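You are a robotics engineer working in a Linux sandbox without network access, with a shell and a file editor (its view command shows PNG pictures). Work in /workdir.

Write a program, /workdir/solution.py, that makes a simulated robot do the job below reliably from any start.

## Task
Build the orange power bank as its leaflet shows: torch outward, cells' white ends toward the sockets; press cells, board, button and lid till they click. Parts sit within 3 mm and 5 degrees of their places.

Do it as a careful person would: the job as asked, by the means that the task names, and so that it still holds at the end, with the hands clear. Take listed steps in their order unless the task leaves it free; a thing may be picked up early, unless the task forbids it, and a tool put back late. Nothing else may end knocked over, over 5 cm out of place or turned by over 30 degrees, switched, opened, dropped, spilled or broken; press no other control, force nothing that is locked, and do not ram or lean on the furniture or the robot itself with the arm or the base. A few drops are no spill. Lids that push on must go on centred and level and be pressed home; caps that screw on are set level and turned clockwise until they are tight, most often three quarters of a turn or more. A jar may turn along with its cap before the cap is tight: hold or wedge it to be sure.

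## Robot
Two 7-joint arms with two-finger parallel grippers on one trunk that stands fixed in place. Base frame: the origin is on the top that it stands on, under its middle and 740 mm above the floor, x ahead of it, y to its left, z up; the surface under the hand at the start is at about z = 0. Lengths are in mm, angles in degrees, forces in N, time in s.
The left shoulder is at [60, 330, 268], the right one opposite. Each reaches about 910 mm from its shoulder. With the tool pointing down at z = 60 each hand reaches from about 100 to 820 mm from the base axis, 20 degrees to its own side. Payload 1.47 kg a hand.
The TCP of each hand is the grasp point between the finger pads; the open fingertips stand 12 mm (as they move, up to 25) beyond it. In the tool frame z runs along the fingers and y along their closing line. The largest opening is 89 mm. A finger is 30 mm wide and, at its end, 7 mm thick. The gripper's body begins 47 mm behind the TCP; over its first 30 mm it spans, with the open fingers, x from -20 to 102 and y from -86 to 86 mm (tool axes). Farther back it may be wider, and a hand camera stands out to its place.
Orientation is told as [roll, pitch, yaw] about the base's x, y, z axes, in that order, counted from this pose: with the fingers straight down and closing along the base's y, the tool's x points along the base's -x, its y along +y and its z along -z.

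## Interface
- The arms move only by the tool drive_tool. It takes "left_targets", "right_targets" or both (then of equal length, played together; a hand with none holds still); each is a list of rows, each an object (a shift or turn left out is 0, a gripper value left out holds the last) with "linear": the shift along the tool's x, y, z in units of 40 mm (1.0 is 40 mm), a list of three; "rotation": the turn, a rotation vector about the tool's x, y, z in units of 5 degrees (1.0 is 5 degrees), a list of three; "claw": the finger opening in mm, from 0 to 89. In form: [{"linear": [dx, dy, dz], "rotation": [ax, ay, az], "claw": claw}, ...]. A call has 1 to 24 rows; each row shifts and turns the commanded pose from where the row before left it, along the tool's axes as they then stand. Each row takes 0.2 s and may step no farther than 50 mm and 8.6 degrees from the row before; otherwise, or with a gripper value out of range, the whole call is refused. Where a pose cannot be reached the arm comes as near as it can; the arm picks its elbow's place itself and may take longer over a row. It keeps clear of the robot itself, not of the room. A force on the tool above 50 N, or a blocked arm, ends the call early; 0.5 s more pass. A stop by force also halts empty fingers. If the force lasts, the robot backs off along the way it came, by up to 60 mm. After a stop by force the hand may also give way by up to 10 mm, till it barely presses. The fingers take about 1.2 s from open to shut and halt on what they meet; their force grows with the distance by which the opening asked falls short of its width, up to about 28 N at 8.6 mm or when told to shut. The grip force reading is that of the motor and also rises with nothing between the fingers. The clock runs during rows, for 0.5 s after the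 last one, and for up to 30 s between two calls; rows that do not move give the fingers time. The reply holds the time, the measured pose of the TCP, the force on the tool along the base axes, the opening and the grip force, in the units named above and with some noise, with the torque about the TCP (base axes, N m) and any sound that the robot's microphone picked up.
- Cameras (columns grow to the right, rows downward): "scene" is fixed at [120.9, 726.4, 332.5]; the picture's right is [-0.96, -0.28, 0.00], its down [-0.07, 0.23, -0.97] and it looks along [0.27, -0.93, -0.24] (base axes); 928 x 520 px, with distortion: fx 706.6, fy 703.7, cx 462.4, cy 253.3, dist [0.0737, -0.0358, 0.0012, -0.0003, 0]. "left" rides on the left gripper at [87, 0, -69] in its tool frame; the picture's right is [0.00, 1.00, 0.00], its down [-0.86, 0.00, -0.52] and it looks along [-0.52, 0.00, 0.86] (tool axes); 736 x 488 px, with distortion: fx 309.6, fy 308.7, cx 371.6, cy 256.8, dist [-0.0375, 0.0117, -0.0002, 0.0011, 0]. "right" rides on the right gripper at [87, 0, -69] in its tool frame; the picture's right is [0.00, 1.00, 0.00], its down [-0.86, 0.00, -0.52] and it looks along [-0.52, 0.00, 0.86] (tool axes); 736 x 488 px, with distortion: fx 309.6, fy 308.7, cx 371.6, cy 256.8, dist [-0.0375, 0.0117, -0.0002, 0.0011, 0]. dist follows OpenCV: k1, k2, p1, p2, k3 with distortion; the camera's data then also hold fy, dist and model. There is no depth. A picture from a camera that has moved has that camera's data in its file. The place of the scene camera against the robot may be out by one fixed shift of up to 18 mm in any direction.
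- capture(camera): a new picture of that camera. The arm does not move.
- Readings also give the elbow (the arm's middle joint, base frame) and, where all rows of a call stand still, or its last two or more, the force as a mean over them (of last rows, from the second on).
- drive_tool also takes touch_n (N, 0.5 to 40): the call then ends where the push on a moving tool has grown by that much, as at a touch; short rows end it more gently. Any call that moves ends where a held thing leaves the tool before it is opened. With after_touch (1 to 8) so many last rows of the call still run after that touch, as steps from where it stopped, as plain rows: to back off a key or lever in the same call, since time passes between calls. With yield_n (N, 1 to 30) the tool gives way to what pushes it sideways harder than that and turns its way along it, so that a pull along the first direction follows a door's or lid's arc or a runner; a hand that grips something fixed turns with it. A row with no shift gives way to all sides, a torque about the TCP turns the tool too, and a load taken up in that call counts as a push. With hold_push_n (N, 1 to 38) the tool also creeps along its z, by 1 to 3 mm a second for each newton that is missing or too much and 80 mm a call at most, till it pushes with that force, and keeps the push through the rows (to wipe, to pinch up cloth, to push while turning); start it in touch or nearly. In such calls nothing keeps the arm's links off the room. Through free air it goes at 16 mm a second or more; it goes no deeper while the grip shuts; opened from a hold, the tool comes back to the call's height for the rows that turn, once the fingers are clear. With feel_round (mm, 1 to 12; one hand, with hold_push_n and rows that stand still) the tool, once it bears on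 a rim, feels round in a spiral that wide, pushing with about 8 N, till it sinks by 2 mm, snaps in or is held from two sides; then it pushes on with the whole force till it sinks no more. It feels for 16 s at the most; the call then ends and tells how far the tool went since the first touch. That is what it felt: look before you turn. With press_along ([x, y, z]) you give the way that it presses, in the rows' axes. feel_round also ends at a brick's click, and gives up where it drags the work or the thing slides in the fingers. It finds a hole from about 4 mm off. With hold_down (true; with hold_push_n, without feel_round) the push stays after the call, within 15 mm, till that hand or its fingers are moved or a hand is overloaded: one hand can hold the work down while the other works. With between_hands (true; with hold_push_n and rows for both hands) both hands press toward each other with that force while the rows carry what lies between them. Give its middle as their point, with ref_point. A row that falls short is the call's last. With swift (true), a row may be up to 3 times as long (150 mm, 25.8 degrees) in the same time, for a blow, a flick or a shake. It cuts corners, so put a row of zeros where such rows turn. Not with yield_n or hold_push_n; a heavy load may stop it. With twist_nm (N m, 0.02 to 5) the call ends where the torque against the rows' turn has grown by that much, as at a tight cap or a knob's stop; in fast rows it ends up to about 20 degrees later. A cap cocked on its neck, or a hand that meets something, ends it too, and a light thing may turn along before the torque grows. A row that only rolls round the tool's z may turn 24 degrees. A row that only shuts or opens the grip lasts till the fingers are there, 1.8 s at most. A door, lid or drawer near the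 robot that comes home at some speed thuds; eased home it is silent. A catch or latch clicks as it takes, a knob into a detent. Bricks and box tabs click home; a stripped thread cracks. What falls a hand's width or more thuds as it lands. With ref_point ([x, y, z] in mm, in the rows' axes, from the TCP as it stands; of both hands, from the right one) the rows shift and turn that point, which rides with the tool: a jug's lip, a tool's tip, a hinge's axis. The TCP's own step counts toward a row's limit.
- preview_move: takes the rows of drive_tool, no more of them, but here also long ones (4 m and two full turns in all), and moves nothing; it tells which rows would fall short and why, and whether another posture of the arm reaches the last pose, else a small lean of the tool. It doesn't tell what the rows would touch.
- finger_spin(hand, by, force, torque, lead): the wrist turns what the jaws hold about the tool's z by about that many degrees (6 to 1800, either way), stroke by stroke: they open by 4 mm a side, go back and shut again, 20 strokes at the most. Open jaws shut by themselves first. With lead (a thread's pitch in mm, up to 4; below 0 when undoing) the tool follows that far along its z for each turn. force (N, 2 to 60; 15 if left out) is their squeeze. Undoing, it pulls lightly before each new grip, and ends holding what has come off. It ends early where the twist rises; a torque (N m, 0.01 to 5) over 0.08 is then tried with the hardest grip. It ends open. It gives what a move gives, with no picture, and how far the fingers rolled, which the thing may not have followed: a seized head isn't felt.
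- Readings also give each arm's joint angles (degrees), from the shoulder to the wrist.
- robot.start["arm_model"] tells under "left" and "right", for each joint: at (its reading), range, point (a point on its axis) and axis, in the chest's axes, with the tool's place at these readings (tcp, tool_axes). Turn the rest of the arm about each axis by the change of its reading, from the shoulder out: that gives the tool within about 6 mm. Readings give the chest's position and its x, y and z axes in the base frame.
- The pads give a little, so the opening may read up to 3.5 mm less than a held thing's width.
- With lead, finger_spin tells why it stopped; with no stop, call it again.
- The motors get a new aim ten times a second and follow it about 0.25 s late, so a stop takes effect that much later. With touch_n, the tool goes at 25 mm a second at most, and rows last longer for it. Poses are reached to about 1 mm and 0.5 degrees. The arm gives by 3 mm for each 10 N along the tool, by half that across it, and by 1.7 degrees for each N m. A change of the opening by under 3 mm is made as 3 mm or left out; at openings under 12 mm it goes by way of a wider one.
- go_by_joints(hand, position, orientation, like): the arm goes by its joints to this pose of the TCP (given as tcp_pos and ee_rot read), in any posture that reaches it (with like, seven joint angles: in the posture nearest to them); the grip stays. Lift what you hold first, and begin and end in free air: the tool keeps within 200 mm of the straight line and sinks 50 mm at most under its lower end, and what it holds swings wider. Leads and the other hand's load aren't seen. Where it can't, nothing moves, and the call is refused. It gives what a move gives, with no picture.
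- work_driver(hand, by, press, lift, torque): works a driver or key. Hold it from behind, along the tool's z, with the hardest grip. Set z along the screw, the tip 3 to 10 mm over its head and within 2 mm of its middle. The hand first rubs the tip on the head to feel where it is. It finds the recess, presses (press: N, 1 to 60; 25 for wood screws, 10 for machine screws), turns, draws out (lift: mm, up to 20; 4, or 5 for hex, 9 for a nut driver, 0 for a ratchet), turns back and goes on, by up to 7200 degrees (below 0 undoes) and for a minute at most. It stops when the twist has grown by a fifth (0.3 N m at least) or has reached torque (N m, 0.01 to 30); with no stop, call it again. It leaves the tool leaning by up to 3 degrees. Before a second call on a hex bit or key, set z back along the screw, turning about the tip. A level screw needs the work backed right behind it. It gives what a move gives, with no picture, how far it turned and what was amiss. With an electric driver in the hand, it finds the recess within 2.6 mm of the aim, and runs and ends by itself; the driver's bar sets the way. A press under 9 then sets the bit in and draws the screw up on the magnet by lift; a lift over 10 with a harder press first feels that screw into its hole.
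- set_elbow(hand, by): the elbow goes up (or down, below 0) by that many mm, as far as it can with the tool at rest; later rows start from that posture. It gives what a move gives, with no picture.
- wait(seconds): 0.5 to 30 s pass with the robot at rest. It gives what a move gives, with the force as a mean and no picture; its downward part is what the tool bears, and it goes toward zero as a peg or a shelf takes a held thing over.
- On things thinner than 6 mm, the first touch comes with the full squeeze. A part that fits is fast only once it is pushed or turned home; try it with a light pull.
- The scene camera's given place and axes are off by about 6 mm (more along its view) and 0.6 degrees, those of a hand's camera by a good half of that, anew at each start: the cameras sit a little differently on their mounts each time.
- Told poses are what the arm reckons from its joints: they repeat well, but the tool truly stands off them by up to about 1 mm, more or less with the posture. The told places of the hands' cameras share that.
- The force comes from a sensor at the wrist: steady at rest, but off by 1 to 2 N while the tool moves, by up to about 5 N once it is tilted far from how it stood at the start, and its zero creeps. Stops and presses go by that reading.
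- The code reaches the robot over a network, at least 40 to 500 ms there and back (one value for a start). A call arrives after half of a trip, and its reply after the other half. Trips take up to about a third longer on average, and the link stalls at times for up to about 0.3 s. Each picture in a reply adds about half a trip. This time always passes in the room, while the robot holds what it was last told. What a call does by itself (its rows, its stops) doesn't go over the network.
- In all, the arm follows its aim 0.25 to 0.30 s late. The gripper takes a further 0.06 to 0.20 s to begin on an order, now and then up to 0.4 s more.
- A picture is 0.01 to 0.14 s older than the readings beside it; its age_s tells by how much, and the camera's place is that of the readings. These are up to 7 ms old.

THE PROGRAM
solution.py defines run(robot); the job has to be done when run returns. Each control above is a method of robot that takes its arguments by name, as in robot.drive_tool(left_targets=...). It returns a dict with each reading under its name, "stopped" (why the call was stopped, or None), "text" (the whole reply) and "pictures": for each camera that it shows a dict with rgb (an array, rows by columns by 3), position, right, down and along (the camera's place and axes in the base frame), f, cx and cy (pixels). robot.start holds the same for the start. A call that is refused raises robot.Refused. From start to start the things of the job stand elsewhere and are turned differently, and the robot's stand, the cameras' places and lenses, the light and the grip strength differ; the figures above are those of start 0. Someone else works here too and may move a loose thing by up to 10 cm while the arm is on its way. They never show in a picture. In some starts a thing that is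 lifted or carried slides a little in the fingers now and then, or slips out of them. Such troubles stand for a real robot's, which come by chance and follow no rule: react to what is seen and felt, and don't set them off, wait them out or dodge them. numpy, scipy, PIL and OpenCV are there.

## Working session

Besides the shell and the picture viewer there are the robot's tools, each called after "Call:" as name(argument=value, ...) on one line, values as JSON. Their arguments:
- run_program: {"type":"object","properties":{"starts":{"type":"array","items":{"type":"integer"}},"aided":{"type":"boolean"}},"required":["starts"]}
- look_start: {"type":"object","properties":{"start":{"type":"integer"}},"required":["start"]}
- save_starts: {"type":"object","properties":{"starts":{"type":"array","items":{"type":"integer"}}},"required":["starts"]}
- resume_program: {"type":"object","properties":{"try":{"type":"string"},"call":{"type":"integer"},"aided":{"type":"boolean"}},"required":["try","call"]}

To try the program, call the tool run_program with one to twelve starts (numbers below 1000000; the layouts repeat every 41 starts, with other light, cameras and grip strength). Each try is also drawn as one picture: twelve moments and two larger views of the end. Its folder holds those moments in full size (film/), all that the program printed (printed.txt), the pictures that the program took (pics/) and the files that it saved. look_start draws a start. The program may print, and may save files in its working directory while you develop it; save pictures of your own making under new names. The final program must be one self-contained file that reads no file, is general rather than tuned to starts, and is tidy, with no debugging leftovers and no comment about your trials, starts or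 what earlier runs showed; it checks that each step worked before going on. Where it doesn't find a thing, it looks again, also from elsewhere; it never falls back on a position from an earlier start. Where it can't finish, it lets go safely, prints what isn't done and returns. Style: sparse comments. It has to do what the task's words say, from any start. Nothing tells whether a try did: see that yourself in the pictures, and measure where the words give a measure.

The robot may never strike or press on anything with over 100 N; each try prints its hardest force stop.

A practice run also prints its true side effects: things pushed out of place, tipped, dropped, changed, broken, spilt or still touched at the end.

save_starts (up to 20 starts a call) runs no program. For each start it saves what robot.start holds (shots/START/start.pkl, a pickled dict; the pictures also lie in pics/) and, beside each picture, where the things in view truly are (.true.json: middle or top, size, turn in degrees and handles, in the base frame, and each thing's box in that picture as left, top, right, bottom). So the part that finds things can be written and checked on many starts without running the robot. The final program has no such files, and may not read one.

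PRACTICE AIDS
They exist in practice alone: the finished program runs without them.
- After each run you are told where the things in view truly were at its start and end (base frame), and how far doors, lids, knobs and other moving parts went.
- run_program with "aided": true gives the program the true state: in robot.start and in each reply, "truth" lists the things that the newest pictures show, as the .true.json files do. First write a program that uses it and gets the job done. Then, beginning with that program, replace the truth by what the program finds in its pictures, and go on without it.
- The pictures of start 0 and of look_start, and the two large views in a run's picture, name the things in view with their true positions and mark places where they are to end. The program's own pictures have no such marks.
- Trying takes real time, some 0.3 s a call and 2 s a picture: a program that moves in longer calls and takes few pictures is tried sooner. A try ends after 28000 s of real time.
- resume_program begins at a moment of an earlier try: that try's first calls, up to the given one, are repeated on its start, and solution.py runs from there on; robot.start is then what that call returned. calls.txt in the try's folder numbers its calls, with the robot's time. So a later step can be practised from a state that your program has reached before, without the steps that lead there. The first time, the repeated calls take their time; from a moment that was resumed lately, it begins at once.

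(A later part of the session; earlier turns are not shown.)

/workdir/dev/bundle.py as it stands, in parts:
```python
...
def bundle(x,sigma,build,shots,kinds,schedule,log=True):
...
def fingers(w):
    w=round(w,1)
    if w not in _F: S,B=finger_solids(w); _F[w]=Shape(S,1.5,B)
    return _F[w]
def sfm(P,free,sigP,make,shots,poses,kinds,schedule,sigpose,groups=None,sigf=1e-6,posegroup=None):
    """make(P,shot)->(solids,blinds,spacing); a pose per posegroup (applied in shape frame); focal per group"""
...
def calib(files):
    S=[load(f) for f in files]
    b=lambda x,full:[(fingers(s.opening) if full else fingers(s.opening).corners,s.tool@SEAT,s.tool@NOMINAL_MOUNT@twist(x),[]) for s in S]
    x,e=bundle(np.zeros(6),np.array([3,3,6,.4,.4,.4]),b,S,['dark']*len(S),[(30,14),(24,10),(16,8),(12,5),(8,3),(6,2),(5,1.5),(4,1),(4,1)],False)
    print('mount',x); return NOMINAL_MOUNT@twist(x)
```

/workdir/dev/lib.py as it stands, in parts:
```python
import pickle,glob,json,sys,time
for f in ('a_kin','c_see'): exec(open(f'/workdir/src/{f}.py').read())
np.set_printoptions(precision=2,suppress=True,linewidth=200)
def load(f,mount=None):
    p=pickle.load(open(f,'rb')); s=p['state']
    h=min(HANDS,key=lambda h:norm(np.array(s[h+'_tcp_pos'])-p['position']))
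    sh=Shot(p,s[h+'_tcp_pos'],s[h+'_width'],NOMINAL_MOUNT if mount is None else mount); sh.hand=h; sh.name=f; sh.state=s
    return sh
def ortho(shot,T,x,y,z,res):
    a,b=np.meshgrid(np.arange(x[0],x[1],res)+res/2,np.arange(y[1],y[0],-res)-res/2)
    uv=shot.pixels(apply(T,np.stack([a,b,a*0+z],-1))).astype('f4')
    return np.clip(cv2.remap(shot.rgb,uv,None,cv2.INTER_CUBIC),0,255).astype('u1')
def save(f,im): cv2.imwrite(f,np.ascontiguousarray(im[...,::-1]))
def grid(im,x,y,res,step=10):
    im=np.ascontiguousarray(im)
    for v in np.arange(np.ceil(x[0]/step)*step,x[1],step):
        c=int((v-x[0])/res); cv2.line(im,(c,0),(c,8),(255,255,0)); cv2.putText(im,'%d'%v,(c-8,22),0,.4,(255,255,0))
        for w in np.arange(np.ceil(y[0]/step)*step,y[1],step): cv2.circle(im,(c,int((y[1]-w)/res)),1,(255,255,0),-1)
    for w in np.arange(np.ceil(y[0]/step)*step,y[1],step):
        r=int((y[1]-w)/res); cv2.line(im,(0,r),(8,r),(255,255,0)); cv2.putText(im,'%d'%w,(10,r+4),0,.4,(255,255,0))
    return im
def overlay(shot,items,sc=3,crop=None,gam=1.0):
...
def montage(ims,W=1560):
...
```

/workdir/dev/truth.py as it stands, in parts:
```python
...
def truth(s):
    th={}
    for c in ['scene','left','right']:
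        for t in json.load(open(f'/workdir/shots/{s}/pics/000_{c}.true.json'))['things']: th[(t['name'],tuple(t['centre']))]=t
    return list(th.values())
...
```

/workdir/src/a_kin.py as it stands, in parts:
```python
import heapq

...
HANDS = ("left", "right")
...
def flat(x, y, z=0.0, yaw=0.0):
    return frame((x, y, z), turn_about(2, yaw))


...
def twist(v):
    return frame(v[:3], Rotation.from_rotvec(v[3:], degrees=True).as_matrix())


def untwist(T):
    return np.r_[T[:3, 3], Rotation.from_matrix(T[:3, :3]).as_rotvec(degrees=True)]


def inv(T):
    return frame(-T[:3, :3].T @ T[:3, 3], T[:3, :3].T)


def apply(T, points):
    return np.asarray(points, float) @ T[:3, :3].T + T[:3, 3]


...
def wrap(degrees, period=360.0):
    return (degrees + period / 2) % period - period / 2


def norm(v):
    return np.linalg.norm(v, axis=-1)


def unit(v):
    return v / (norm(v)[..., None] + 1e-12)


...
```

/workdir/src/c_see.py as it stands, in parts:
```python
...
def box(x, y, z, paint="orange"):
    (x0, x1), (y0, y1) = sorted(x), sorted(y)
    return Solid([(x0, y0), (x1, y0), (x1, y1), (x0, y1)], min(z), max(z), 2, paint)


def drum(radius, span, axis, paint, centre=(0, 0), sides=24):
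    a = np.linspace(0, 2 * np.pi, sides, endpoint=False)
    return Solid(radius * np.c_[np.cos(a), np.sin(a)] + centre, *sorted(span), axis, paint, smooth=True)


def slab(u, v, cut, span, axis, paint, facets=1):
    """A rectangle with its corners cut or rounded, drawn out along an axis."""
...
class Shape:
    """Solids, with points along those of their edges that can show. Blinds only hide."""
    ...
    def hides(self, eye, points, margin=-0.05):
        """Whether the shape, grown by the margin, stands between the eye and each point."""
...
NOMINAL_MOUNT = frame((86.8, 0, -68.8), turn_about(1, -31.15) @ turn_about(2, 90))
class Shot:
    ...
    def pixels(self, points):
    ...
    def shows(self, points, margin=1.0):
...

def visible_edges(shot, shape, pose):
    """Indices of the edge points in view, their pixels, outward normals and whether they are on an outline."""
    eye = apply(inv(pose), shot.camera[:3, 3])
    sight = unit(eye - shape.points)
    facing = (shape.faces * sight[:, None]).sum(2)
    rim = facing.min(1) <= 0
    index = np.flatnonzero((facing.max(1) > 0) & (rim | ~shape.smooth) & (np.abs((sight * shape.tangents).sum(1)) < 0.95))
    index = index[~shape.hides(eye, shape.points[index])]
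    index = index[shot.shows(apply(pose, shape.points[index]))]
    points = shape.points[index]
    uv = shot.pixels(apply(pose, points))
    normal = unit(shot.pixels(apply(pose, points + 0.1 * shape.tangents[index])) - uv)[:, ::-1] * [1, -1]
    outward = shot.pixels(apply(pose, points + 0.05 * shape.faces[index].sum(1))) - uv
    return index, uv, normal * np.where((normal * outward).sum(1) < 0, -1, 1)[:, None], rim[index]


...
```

View /tmp/a.png

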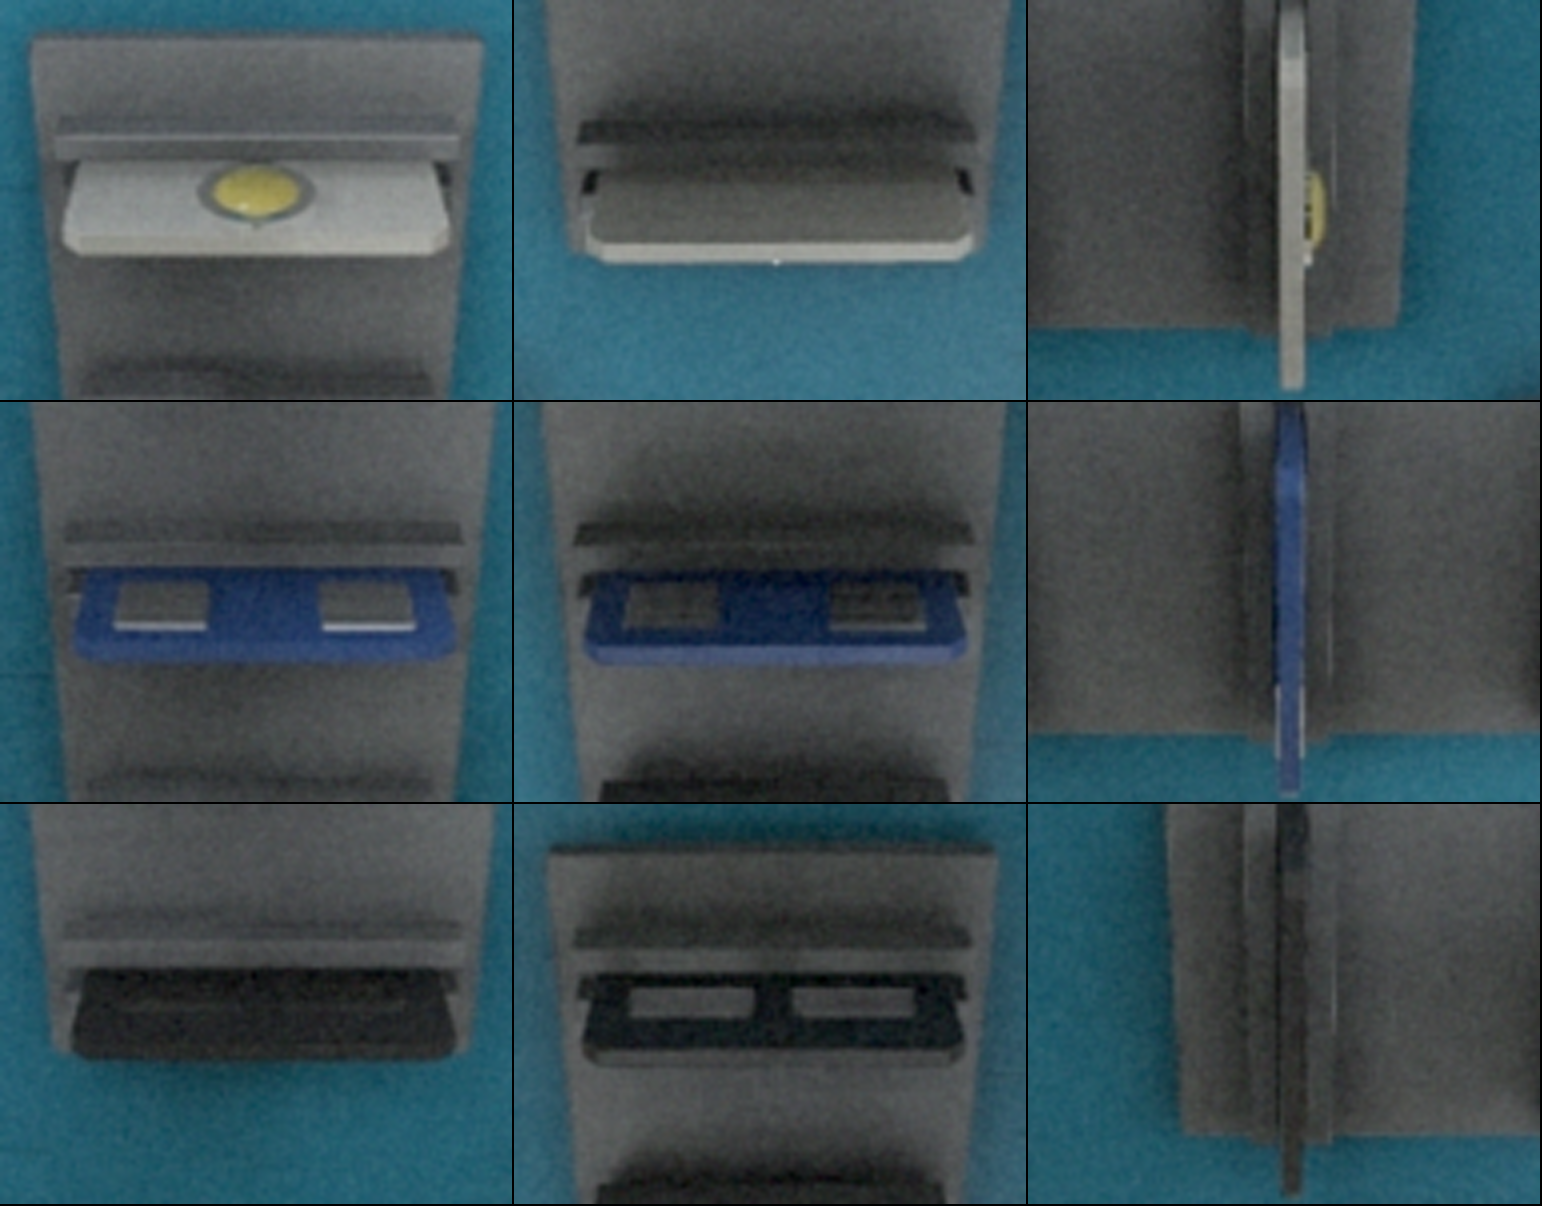

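```bash
cd /workdir; cat > dev/f6.py <<'E'
exec(open('dev/lib.py').read()); exec(open('dev/bundle.py').read())
R='runs/011_start59'; M=calib(glob.glob(R+'/fin_left*')); tr=json.load(open(R+'/truth.json')); ims=[]
t=tr['red power board']; T=flat(*t['centre'][:2],0,t['yaw']); print(t)
for v in('0_0','180_0','90_0','270_0','45_0'):
    s=load(f'{R}/red_{v}.pkl',M); uv=s.pixels(np.array(t['centre'],float)).astype(int)
    ims.append(cv2.resize((255*(s.rgb[uv[1]-55:uv[1]+55,uv[0]-64:uv[0]+64]/255)**.8).astype('u1'),None,fx=4,fy=4,interpolation=cv2.INTER_CUBIC))
s=load(f'{R}/red_270_28.pkl',M); ims.append(grid(ortho(s,T,(-25,25),(-22,22),16,.1),(-25,25),(-22,22),.1,5))
t=tr['yellow push button']
for v in('90_0','270_28'):
    s=load(f'{R}/yellow_{v}.pkl',M); uv=s.pixels(np.array(t['centre'],float)).astype(int)
    ims.append(cv2.resize((255*(s.rgb[uv[1]-28:uv[1]+28,uv[0]-25:uv[0]+25]/255)**.8).astype('u1'),None,fx=6,fy=6,interpolation=cv2.INTER_CUBIC))
t=tr['green battery cell']; T=flat(*t['centre'][:2],0,t['yaw'])
s=load(f'{R}/green_270_28.pkl',M); ims.append(grid(ortho(s,T,(-40,40),(-16,16),9,.1),(-40,40),(-16,16),.1,5))
save('/tmp/a.png',montage(ims))
E
python3 dev/f6.py
```

```text
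mount [-0.99  2.17  4.32  0.06 -0.16  0.04]
{'name': 'red power board', 'centre': [361.0, -283.0, 17.0], 'size': [30.0, 39.0, 8.0], 'yaw': -92.0, 'tilt': 0, 'foot_top_z': [13.0, 21.0]}
```

View /tmp/a.png

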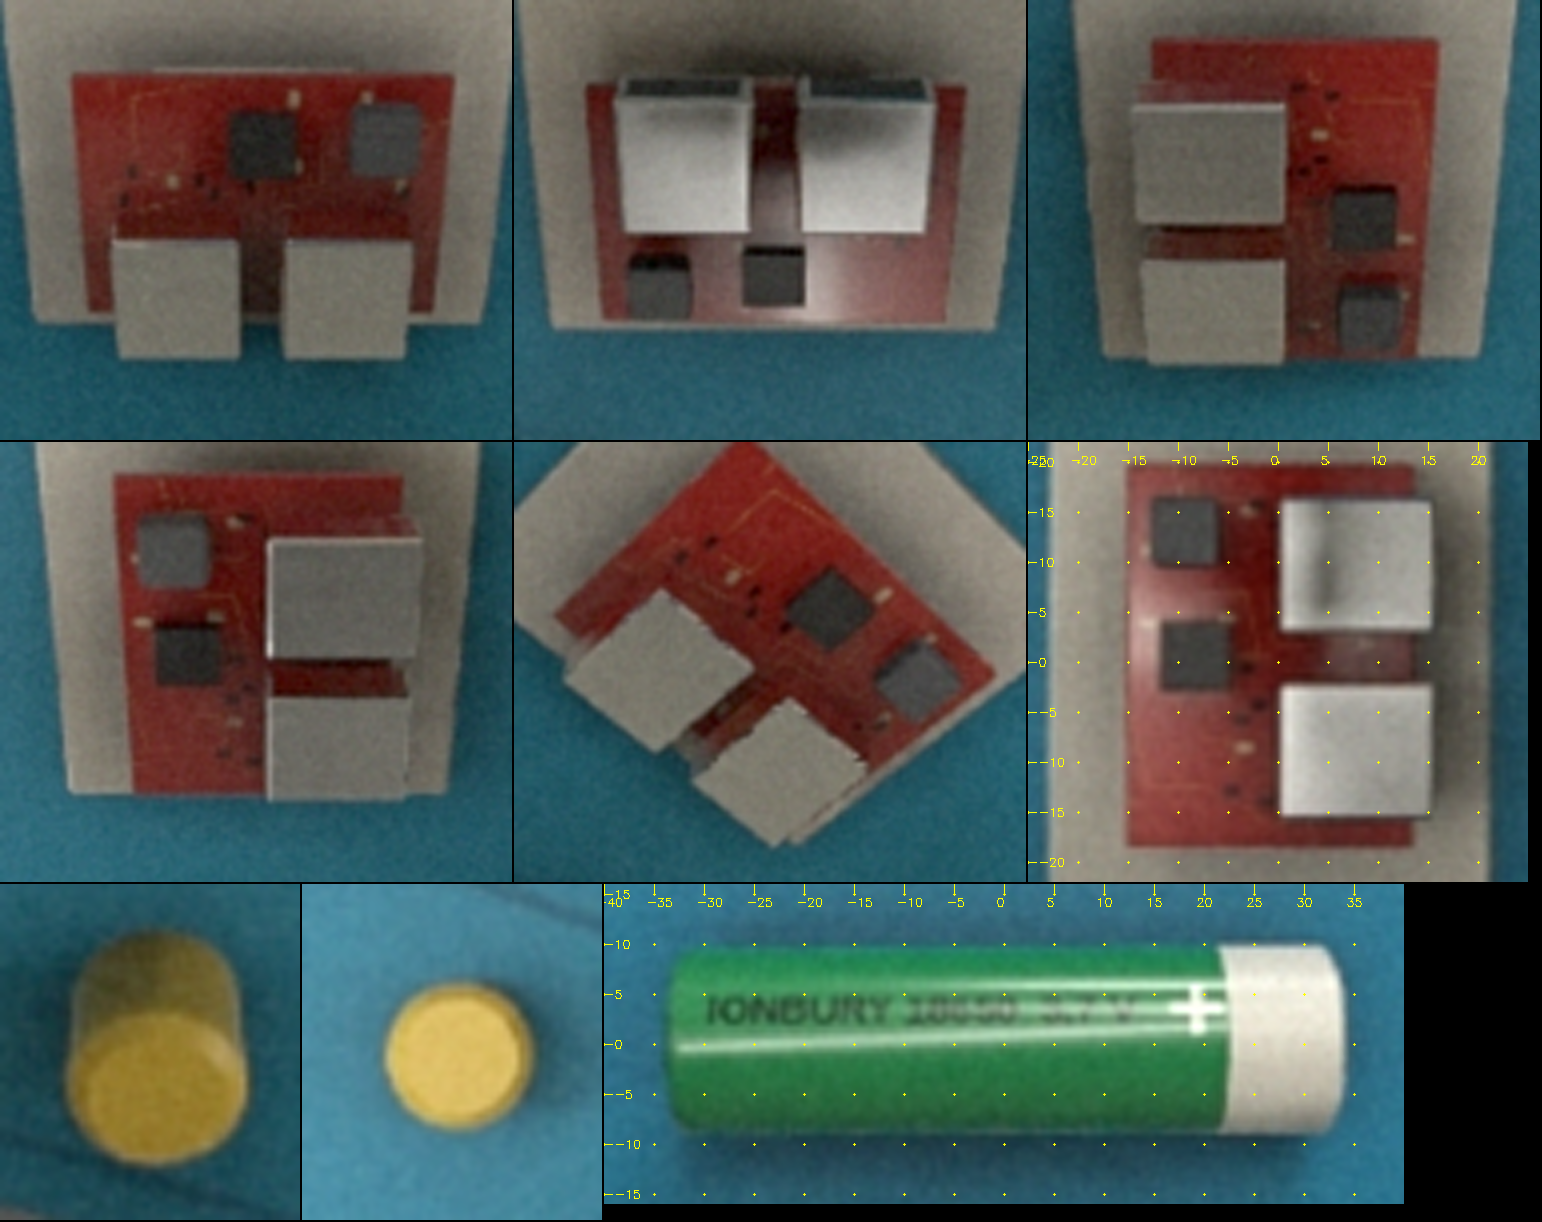

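```bash
cd /workdir; cat > dev/f7.py <<'E'
exec(open('dev/lib.py').read()); exec(open('dev/bundle.py').read())
RS=['runs/011_start54','runs/011_start59']; M=[calib(glob.glob(R+'/fin_left*')) for R in RS]; TR=[json.load(open(R+'/truth.json')) for R in RS]
def do(tag,name,z,P,fixed,mk,sigpose,sched,show=(0,9),sc=3.5):
    shots=[];poses=[];pg=[]
    for g,(R,m,tr) in enumerate(zip(RS,M,TR)):
        for f in sorted(glob.glob(f'{R}/{tag}_*.pkl')):
            s=load(f,m); s.blinds=[(fingers(89),s.tool)]; t=tr[name]; shots.append(s); poses.append(flat(*t['centre'][:2],z,t['yaw'])); pg.append(g)
    pg=[p-min(pg) for p in pg]
    print('---',name); m2=lambda P,s:mk(type('o',(),P))
    import io,contextlib
    with contextlib.redirect_stdout(io.StringIO()) as o:
        _,p2,X=sfm(P,[],1,m2,shots,poses,[None]*99,[(6,2.5),(5,2),(5,1.5)],sigpose,posegroup=pg)
        P,p2,X2=sfm(P,[k for k in P if k not in fixed],1,m2,shots,p2,[None]*99,sched,sigpose,posegroup=pg)
    print('\n'.join(o.getvalue().split('\n')[-4:-2])); print(X+X2)
    return [overlay(shots[k%len(shots)],[(shots[k%len(shots)].shape,p2[k%len(shots)])],sc,gam=.7) for k in show]
sch=[(5,2)]*3+[(5,1.5)]*3+[(4,1)]*5; ims=[]
REST=[box((-4,4),(-23,23),(-4,6))]
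for tag,name in(('white','white torch plate'),('blue','blue contact plate'),('black','black socket plate')):
    ims+=do(tag,name,4,dict(t=1,w=20.5,h=21,c=2),(),lambda g:([slab((-g.w,g.w),(0,g.h),g.c,(-g.t,g.t),0,'x')],REST,1),[1,1,.01,.01,2,1],sch,(-1,))
ims+=do('red','red power board',13,dict(x0=-15,x1=14,w=19.3,t=1.6,s0=0.2,s1=15,sy0=2.7,sy1=15.5,sh=8,c0=-12,c1=-5,cy=3.5,ch=3.3,b0=-12.7,b1=-6,by0=9.3,by1=16,bh=5),('s1',),
  lambda g:([box((g.x0,g.x1),(-g.w,g.w),(0,g.t)),box((g.c0,g.c1),(-g.cy,g.cy),(1,g.ch)),box((g.b0,g.b1),(g.by0,g.by1),(1,g.bh))]+[box((g.s0,g.s1),(s*g.sy0,s*g.sy1),(g.t-.01,g.sh)) for s in(-1,1)],[],1),[1,1,.01,.01,.01,1],sch,(-1,-2))
ims+=do('yellow','yellow push button',0,dict(r=6,h=14),(),lambda g:([drum(g.r,(0,g.h),2,'y')],[],1.5),[1,1,.01,.01,.01,.01],sch,(0,))
ims+=do('green','green battery cell',9,dict(r=9,l=32,b=21.5),(),lambda g:([drum(g.r,(-g.l,g.b),0,'g'),drum(g.r+.1,(g.b,g.l),0,'w')],[],1.5),[1,1,.5,.01,.01,1],sch,(0,-1),2.5)
def lid(g):
    S=[box((-g.l,g.l),(-g.w,g.w),(g.u,g.h))]+[box((-g.l,g.l),(s*g.wi,s*g.w),(0,g.u)) for s in(-1,1)]
    S+=[box((t*g.px,t*g.l),(s*g.py,s*g.wi),(0,g.u)) for s in(-1,1) for t in(-1,1)]+[box((t*g.px,t*g.l),(-g.py,g.py),(g.lin,g.u)) for t in(-1,1)]
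    return S+[drum(g.hr,(g.h-1,g.h+.1),2,'d',(g.hx,0))],[],2
ims+=do('orange','orange bank lid',0,dict(l=94,w=23.2,wi=20.8,u=12.5,h=15,px=92.2,py=18.1,lin=9,hr=6.5,hx=62),('px','u'),lid,[1,1,.01,.01,.01,1],sch,(-1,0,1),2)
save('/tmp/a.png',montage(ims))
E
python3 dev/f7.py
```

```text
mount [-0.63  1.67 -2.59  0.04  0.14  0.1 ]
mount [-0.99  2.17  4.32  0.06 -0.16  0.04]
--- white torch plate
4 1 rms 0.370 sw 1207 step 0.01
t=1.26(0.02), w=20.30(0.04), h=20.63(0.06), c=1.76(0.09)
[[-0.18 -0.67 -0.   -0.   -0.31 -0.14]
 [-0.5  -0.82 -0.    0.    0.11  0.17]]
--- blue contact plate
4 1 rms 0.342 sw 1161 step 0.04
t=1.26(0.02), w=20.26(0.04), h=20.57(0.05), c=1.86(0.09)
[[-0.34  0.27 -0.   -0.    0.25 -0.27]
 [-0.19 -0.23 -0.01  0.    0.96  0.26]]
--- black socket plate
4 1 rms 0.396 sw 1042 step 0.05
t=1.21(0.02), w=20.22(0.05), h=20.75(0.06), c=1.93(0.10)
[[-0.21  0.09  0.   -0.   -0.1  -0.07]
 [-0.5   0.14 -0.01 -0.    0.82  0.19]]
--- red power board
4 1 rms 0.444 sw 3924 step 0.01
x0=-15.51(0.04), x1=13.60(0.07), w=19.49(0.02), t=0.70(0.06), s0=0.11(0.05), sy0=2.46(0.03), sy1=15.51(0.03), sh=7.36(0.05), c0=-12.05(0.07), c1=-4.95(0.07), cy=3.51(0.05), ch=2.79(0.11), b0=-12.93(0.07), b1=-6.20(0.06), by0=9.14(0.06), by1=15.81(0.07), bh=4.72(0.11)
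[[ 0.45 -0.2  -0.    0.    0.   -0.06]
 [ 0.4   0.17 -0.03 -0.   -0.   -0.2 ]]
--- yellow push button
4 1 rms 0.328 sw 176 step 0.00
r=6.10(0.05), h=12.08(0.18)
[[-0.02 -0.4  -0.   -0.   -0.   -0.  ]]
--- green battery cell
4 1 rms 0.449 sw 1706 step 0.00
r=9.27(0.02), l=32.00(0.03), b=21.16(0.05)
[[-0.15 -0.51 -0.56 -0.   -0.   -0.56]
 [ 0.31  0.1  -0.64  0.   -0.    0.11]]
--- orange bank lid
4 1 rms 0.482 sw 3390 step 0.00
l=94.03(0.04), w=23.19(0.01), wi=20.80(1.00), h=14.13(0.03), py=18.10(1.00), lin=9.00(1.00), hr=6.88(0.04), hx=63.07(0.06)
[[ 0.28 -0.01 -0.05  0.    0.   -0.82]
 [-0.21 -0.83 -0.05  0.    0.01 -0.29]]
```

View /tmp/a.png

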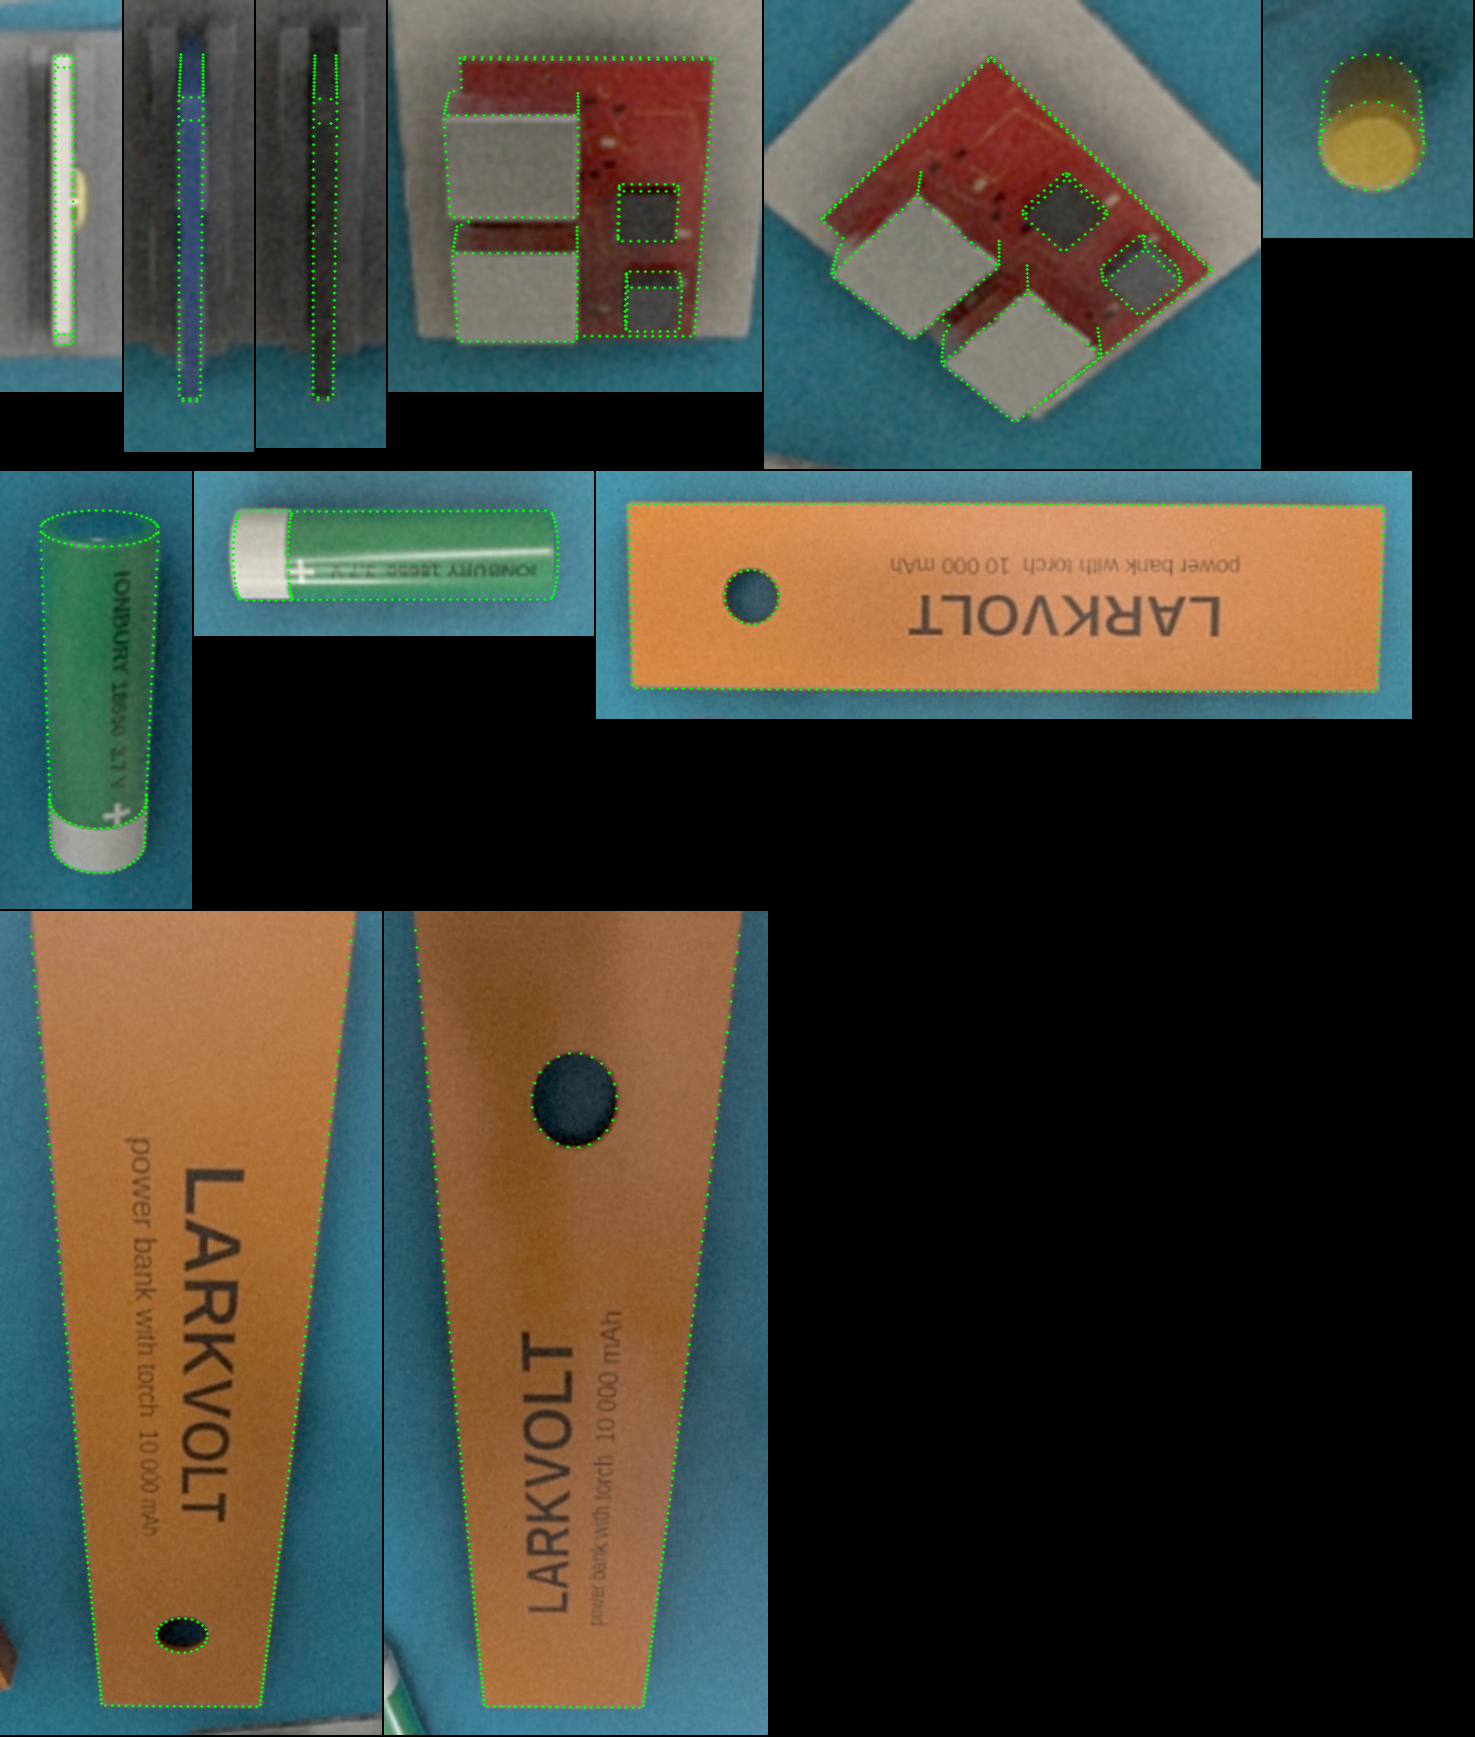

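```bash
cd /workdir; python3 - <<'E'
s=open('src/c_see.py').read()
a=s.index('def visible_edges')
s=s[:a]+'''# ---------------------------------------------------------------- fitting

HUES = {"orange": (50, 17), "red": (27, 15), "yellow": (80, 16), "green": (168, 24), "blue": (258, 17), "mat": (220, 18)}


def ramp(value, low, high):
    return np.clip((value - low) / (high - low), 0, 1)


def likeness(rgb, paint):
    """How well colours go with a paint, from 0 to 1, in light or shade."""
    r, g, b = np.moveaxis(rgb, -1, 0)
    total = r + g + b + 30
    u, v = (r - g) / total, ((r + g) / 2 - b) / total
    chroma = np.hypot(u, v)
    if paint in HUES:
        hue, spread = HUES[paint]
        return ramp(chroma, 0.06, 0.13) * ramp(np.abs(wrap(np.degrees(np.arctan2(v, u)) - hue)), 1.3 * spread, 0.7 * spread)
    if paint == "black":
        return ramp(total, 260, 150)
    return ramp(chroma, 0.16, 0.09) if paint in ("white", "grey") else np.ones_like(total)


def visible_edges(shot, shape, pose):
    """The edge points in view: their indices, pixels, outward normals and whether they are on the outline."""
    eye = apply(inv(pose), shot.camera[:3, 3])
    sight = unit(eye - shape.points)
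    facing = (shape.faces * sight[:, None]).sum(2)
    rim = facing.min(1) <= 0
    index = np.flatnonzero((facing.max(1) > 0) & (rim | ~shape.smooth) & (np.abs((sight * shape.tangents).sum(1)) < 0.95))
    index = index[~shape.hides(eye, shape.points[index])]
    index = index[shot.shows(apply(pose, shape.points[index]))]
    points = shape.points[index]
    side = unit(np.cross(sight[index], shape.tangents[index]))
    side *= np.where((side * shape.faces[index].sum(1)).sum(1) < 0, -1, 1)[:, None]
    uv, ahead, aside = (shot.pixels(apply(pose, p)) for p in (points, points + 0.1 * shape.tangents[index], points + 0.1 * side))
    normal = unit(ahead - uv)[:, ::-1] * [1, -1]
    normal *= np.where((normal * (aside - uv)).sum(1) < 0, -1, 1)[:, None]
    return index, uv, normal, rim[index] & ~shape.hides(eye, eye + 3 * (points + 0.7 * side - eye))


def edge_evidence(shot, shape, pose, reach):
    """Per edge point: how it moves across its edge with the pose, and places and strengths of edges near it."""
    index, uv, normal, outline = visible_edges(shot, shape, pose)
    keep = outline | (shape.paints[index] != "black")
    index, uv, normal, outline = index[keep], uv[keep], normal[keep], outline[keep]
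    steps = np.arange(-reach - 2, reach + 2.1, 0.5)
    if len(index) < 4:
        return np.zeros((0, 6)), *np.zeros((2, 0, len(steps) - 8)), np.zeros(0)
    along = normal[:, None, None, ::-1] * [1, -1] * np.arange(-2.5, 3)[:, None]
    colours = shot.colours(uv[:, None, None] + steps[:, None, None] * normal[:, None, None] + along).mean(2)
    slope = norm(colours[:, 2:] - colours[:, :-2])
    left, mid, right = slope[:, 2:-4], slope[:, 3:-3], slope[:, 4:-2]
    top = (mid > left) & (mid >= right)
    places = steps[4:-4] + top * 0.25 * (left - right) / np.minimum(left - 2 * mid + right, -1e-9)
    inside, outside = colours[:, :-8], colours[:, 8:]
    contrast = (0.6 * mid + 0.15 * norm(outside - inside)) / (colours[:, 4:-4].mean(2) + 30)
    lighter = (inside - outside).sum(2) / ((inside + outside).sum(2) + 60)
    fitting = np.ones(top.shape)
    for paint in set(shape.paints[index]):
        rows = shape.paints[index] == paint
        near, far = likeness(inside[rows], paint), likeness(outside[rows], paint)
        if paint == "black":
            step = near * ramp(-lighter[rows], 0, 0.1)
        elif paint == "white":
            step = near * np.maximum(ramp(lighter[rows], -0.02, 0.08), 1 - far)
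        else:
            step = near * (1 - (0.75 if paint in HUES else 0.3) * far)
        fitting[rows] = np.where(outline[rows, None], step, np.maximum(near, far))
    strength = top * contrast ** 2 / (contrast ** 2 + 0.1 ** 2) * (0.08 + 0.92 * fitting)
    moved = [shot.pixels(apply(pose @ twist(0.01 * d), shape.points[index])) for d in np.eye(6)]
    return ((np.array(moved) - uv) * normal).sum(2).T / 0.01, places, strength, np.where(outline, 1.0, 0.5)


def best_offset(J, strength, weight, sigma, reach):
    """Searches the prior's range for the twist that brings most points onto edges."""
    rng = np.random.default_rng(1)
    some = rng.permutation(len(J))[:260]
    J, strength, weight = J[some], strength[some], weight[some]
    tries = np.vstack([np.zeros(6), 1.2 * sigma * rng.normal(size=(900, 6))])
    blur = max(reach / 6, 1.5)
    while True:
        kernel = np.exp(-0.5 * (np.arange(-6 * blur, 6 * blur + 0.1) / (2 * blur)) ** 2)
        spread = ndimage.grey_dilation(np.log(strength + 1e-3), structure=np.log(kernel)[None], mode="constant", cval=-9)
        cell = np.clip(np.rint(2 * (tries @ J.T + reach)), 0, strength.shape[1] - 1).astype(int)
        score = np.exp(spread)[np.arange(len(J)), cell] @ weight / weight.sum() - 0.006 * ((tries / sigma) ** 2).sum(1)
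        best = tries[np.argsort(-score)[:30]]
        if blur <= 1.0:
            return best[0]
        jitter = np.linalg.cholesky(np.linalg.inv(J.T @ J / len(J) / (0.6 * blur) ** 2 + np.diag(4 / sigma ** 2)))
        tries = np.vstack([best, np.repeat(best, 15, 0) + rng.normal(size=(450, 6)) @ jitter.T])
        blur = max(1.0, np.round(1.3 * blur) / 2)


def fit(views, guess, sigma, search=True):
    """The pose near the guess whose edges suit the (shot, shape) views best, and the share of edges found.

    sigma says how far off the guess may be, along and about its own axes."""
    sigma, x = np.array(sigma, float), np.zeros(6)
    reach, share = 3, 0.0
    if search:
        J = np.vstack([edge_evidence(shot, shape, guess, 0)[0] for shot, shape in views])
        reach = int(np.clip(2.5 * np.percentile(norm(J * sigma), 80), 4, 40)) if len(J) else 4
    for stage in range(4):
        found = [edge_evidence(shot, shape, guess @ twist(x), reach) for shot, shape in views]
        J, places, strength, weight = (np.concatenate(part) for part in zip(*found))
        if len(J) < 8:
            return guess, 0.0
        if search and stage == 0:
            x, reach = best_offset(J, strength, weight, sigma, reach), 4
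            continue
        trust = np.concatenate([np.full(len(f[0]), min(1.0, 70 / max(len(f[0]), 1))) for f in found])
        step = np.zeros(6)
        for blur in ((1.6, 1.3, 1.1), (1.2, 1.0, 0.9), (0.9, 0.8, 0.8))[max(stage - 1, 0)]:
            pull = strength * np.exp(-0.5 * ((places - (J @ step)[:, None]) / blur) ** 2)
            total = pull.sum(1)
            w = trust * total / (total + 0.3)
            target = (pull * places).sum(1) / (total + 1e-9)
            step = np.linalg.solve((J.T * w) @ J + np.diag(1 / sigma ** 2), (J.T * w) @ target - x / sigma ** 2)
        x = x + step
        share = ramp(total, 0.05, 0.4) @ weight / weight.sum()
    return guess @ twist(x), share
'''
open('src/c_see.py','w').write(s)
E
cat > src/d_parts.py <<'E'


# ---------------------------------------------------------------- parts (x runs from the torch to the sockets)

RIM, FLOOR, PEDESTAL = 11.35, 2.25, 9.1
SLOTS = {"torch plate": -90.45, "contact plate": -16.82, "socket plate": 90.45}
BAYS = (-53.05, 19.45)
LANE = 11.12
CELL_RADIUS, BUTTON_X, BOARD_X = 9.25, 63.07, 71.57
SIDES = (-1, 1)


def tip_of(opening):
    """How far the fingertips stand beyond the TCP."""
    return np.sqrt(55 ** 2 - (opening / 2 - 9) ** 2) - 30.04


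FINGER_SEAT = twist(np.array([0.42, 0.05, -0.55, 0.06, -0.57, 0.02]))


@functools.lru_cache(40)
def finger_shape(opening):
    tip, half = tip_of(opening), opening / 2 + 0.15
    solids, links = [], []
    for s in SIDES:
        solids += [slab((tip - 38.3, tip - 0.3), (-15.1, 15.1), 4.1, (s * half, s * (half + 1.75)), 1, "black", 3),
                   slab((tip - 40, tip), (-16, 16), 3.1, (s * (half + 1.75), s * (half + 6.75)), 1, "black", 3),
                   box((-7.6, 7.6), (s * (half + 6.75), s * (half + 13.85)), (tip - 10.65, tip - 60), "black")]
        links += [box((-20, 18.5), (s * (half + 3), s * (half + 30)), (tip - 38, tip - 80)),
                  box((-20, 18.5), (s * (half - 1), s * (half + 45)), (tip - 46, tip - 80))]
    return Shape(solids, 1.5, links)


def shell_shape():
    inner = (-20.75, 20.75)
    solids = [box((-94, 94), inner, (0, FLOOR)), box((55.05, 86.1), (-15, 15), (0, PEDESTAL))]
    for s in SIDES:
        solids += [box((-94, 94), (s * 20.75, s * 23.2), (0, RIM)), box((s * 92.2, s * 94), inner, (0, 5.2))]
        solids += [box((t * 92.2, t * 94), (s * 18.1, s * 20.75), (0, RIM)) for t in SIDES]
        y, z = s * 11.35, (1, FLOOR + 0.12)
        for plus, minus in ((-31, -77.15), (41.5, -4.65)):
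            solids += [box((plus - 6.55, plus + 6.55), (y - 1.3, y + 1.3), z, "ink"),
                       box((plus - 1.3, plus + 1.3), (y - 6.55, y + 6.55), z, "ink"),
                       box((minus - 4.27, minus + 4.27), (y - 1.3, y + 1.3), z, "ink")]
    ribs = (((-88.7, -86.1), RIM), ((-20, -18.5), 10), ((-15.13, -13.6), 10), ((52.5, 55.05), RIM), ((86.1, 88.7), PEDESTAL))
    solids += [box(x, inner, (0, top)) for x, top in ribs]
    solids += [box(x, (-1.5, 1.5), (0, RIM)) for x in ((-86.1, -20), (-13.6, 52.5))]
    tabs = [box(x, (s * 6, s * 16), (4, 16)) for x in ((-86.4, -85.6), (52.2, 53.2)) for s in SIDES]
    return Shape(solids, 2.5, tabs)


def lid_shape():
    solids = [box((-94, 94), (-23.2, 23.2), (12.6, 15)), drum(6.88, (14, 15.1), 2, "ink", (BUTTON_X, 0))]
    for s in SIDES:
        solids += [box((-94, 94), (s * 20.75, s * 23.2), (0, 12.6)), box((s * 92.2, s * 94), (-18.1, 18.1), (9, 12.6))]
        solids += [box((t * 92.2, t * 94), (s * 18.1, s * 20.75), (0, 12.6)) for t in SIDES]
    return Shape(solids, 2.0)


def plate_shape(paint):
    return Shape([slab((-20.27, 20.27), (0, 21), 1.9, (-1.24, 1.24), 0, paint)], 1.0)


SHAPES = {
    "shell": shell_shape(), "lid": lid_shape(),
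    "torch plate": plate_shape("white"), "contact plate": plate_shape("blue"), "socket plate": plate_shape("black"),
    "cell": Shape([drum(CELL_RADIUS, (-32, 21.2), 0, "green"), drum(CELL_RADIUS + 0.1, (21.2, 32), 0, "white")], 1.5),
    "board": Shape([box((-15.5, 13.6), (-19.5, 19.5), (0, 1.55), "red"), box((-12.05, -4.95), (-3.5, 3.5), (1, 3.6), "ink"),
                    box((-12.9, -6.2), (9.15, 15.8), (1, 5.5), "ink")]
                   + [box((0.1, 15), (s * 2.46, s * 15.5), (1.5, 8.2), "ink") for s in SIDES], 1.0),
    "button": Shape([drum(6.1, (0, 13.5), 2, "yellow")], 1.5),
    "pad": Shape([box((-32, 32), (-19.5, 19.5), (0, 3), "grey")], 1.5),
}
E
sed -i 's/^import heapq/import functools\nimport heapq/' src/a_kin.py; sed -i "s/for f in ('a_kin','c_see')/for f in ('a_kin','c_see','d_parts')/" dev/lib.py
cat > dev/f8.py <<'E'
exec(open('dev/lib.py').read())
def calibrate(S):
    V=[]
    for s in S:
        s.camera=NOMINAL_MOUNT.copy(); V.append((s,finger_shape(s.opening)))
    T,q=fit(V,NOMINAL_MOUNT@twist(np.zeros(6))@inv(NOMINAL_MOUNT)@FINGER_SEAT,[4,3,4,.4,.4,.4])
    T,q=fit(V,T,[1,1,1,.3,.3,.3],False)
    return FINGER_SEAT@inv(T)@NOMINAL_MOUNT,q
if __name__=='__main__':
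    M=pickle.load(open('dev/mounts.pkl','rb')); g=0
    for st in(13,12,18):
        for h in HANDS:
            t=time.time(); m,q=calibrate([load(f'runs/010_start{st}/fin_{h}_{w}.pkl') for w in(89,50,15)])
            print(untwist(inv(NOMINAL_MOUNT)@m),untwist(m@inv(M[g])),'%.2f %.2fs'%(q,time.time()-t)); g+=1
    rng=np.random.default_rng(0)
    for R in('runs/011_start54','runs/011_start59'):
        m,q=calibrate([load(f) for f in glob.glob(R+'/fin_left*')]); print(untwist(inv(NOMINAL_MOUNT)@m),q); tr=json.load(open(R+'/truth.json'))
        for tag,name,part,z in(('white','white torch plate','torch plate',4),('blue','blue contact plate','contact plate',4),('black','black socket plate','socket plate',4),('red','red power board','board',13),('yellow','yellow push button','button',0),('green','green battery cell','cell',9.25),('orange','orange bank lid','lid',0),('grey','grey foam pad','pad',13)):
            t=tr[name]; T0=flat(*t['centre'][:2],z-.85,t['yaw']); E=[]
            t0=time.time()
            for f in sorted(glob.glob(f'{R}/{tag}_*.pkl')):
                s=load(f,m); s.blinds=[(finger_shape(89),s.tool@FINGER_SEAT)]
                if 'plate' in part: s.blinds.append((Shape([box((-4,4),(-23,23),(-4,6))]),T0))
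                for k in range(3):
                    T,q=fit([(s,SHAPES[part])],T0@twist(rng.normal(size=6)*[2.5,2.5,0,0,0,3*(part!='button')]),[3,3,.3,.1,.1,4 if part!='button' else .01]); E.append(np.r_[untwist(inv(T0)@T)[[0,1,2,5]],q])
            if E:
                E=np.array(E); print(part,len(E),np.median(E,0),E.std(0),'min q %.2f'%E[:,4].min(),'bad',(np.abs(E-np.median(E,0))[:,:2].max(1)>1).sum(),'%.2fs'%((time.time()-t0)/len(E)))
E
python3 dev/f8.py
```

```text
[-2.67 -2.16  1.41 -0.21 -0.03 -0.2 ] [-0.08  0.03 -0.39 -0.02 -0.27  0.01] 0.97 0.15s
[ 1.63 -0.55  9.97  0.   -0.04  0.05] [ 0.04  0.    0.5   0.09 -0.13  0.05] 0.97 0.12s
[ 0.38 -3.16 -3.58  0.1   0.26  0.15] [ 0.19  0.    0.09 -0.02 -0.13 -0.04] 0.97 0.14s
[-0.76 -0.71 -0.9  -0.04 -0.08  0.22] [ 0.26 -0.07 -0.22  0.09  0.09 -0.08] 0.96 0.12s
[ 0.59 -0.75 -0.17  0.02  0.12 -0.2 ] [-0.06  0.03  0.46  0.01 -0.09  0.13] 0.96 0.13s
[ 3.26 -2.53 -1.1  -0.29 -0.19  0.46] [ 0.02  0.05 -9.66  0.03 -0.05  0.03] 0.98 0.12s
[-0.91  1.38 -2.61 -0.09  0.27  0.09] 0.9327507190956257
torch plate 21 [-0.31 -0.46  0.07 -0.08  0.88] [0.17 1.85 0.05 0.1  0.08] min q 0.66 bad 5 0.02s
contact plate 21 [-0.23  0.22  0.03 -0.22  0.97] [0.2  1.05 0.02 0.17 0.04] min q 0.79 bad 2 0.02s
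socket plate 18 [ 0.12  0.19  0.   -0.04  0.91] [2.11 0.76 0.07 0.38 0.12] min q 0.51 bad 4 0.02s
board 21 [ 0.44 -0.23  0.   -0.09  0.94] [0.11 0.23 0.03 0.15 0.04] min q 0.86 bad 0 0.04s
cell 21 [-0.   -0.61 -0.03 -0.64  0.78] [0.29 0.38 0.05 0.15 0.09] min q 0.72 bad 0 0.02s
lid 24 [ 0.27 -0.03 -0.02 -0.77  1.  ] [0.21 0.3  0.08 0.03 0.02] min q 0.94 bad 0 0.05s
pad 3 [-0.29  0.03  0.16  0.13  0.83] [0.   0.   0.   0.05 0.  ] min q 0.82 bad 0 0.02s
[-0.77  1.48  4.47 -0.3  -0.27  0.07] 0.9236075018895807
torch plate 21 [-0.34 -0.84  0.07  0.11  0.93] [0.27 0.85 0.03 0.07 0.04] min q 0.87 bad 2 0.02s
contact plate 18 [ 0.16 -0.21  0.01  0.18  0.97] [0.21 1.79 0.02 0.2  0.12] min q 0.57 bad 4 0.02s
socket plate 18 [ 0.1   0.33 -0.01 -0.13  0.94] [0.81 1.02 0.09 0.47 0.09] min q 0.75 bad 5 0.02s
board 21 [ 0.32  0.08 -0.04 -0.13  0.91] [0.21 0.2  0.06 0.12 0.04] min q 0.87 bad 0 0.04s
button 15 [-0.   -0.41 -0.12  0.    0.89] [0.09 0.11 0.04 0.   0.05] min q 0.87 bad 0 0.01s
cell 24 [ 0.26  0.08  0.04 -0.02  0.94] [0.23 0.21 0.08 0.14 0.09] min q 0.75 bad 0 0.02s
lid 24 [-0.15 -0.7  -0.07 -0.35  1.  ] [0.26 0.2  0.14 0.04 0.01] min q 0.98 bad 0 0.05s
```

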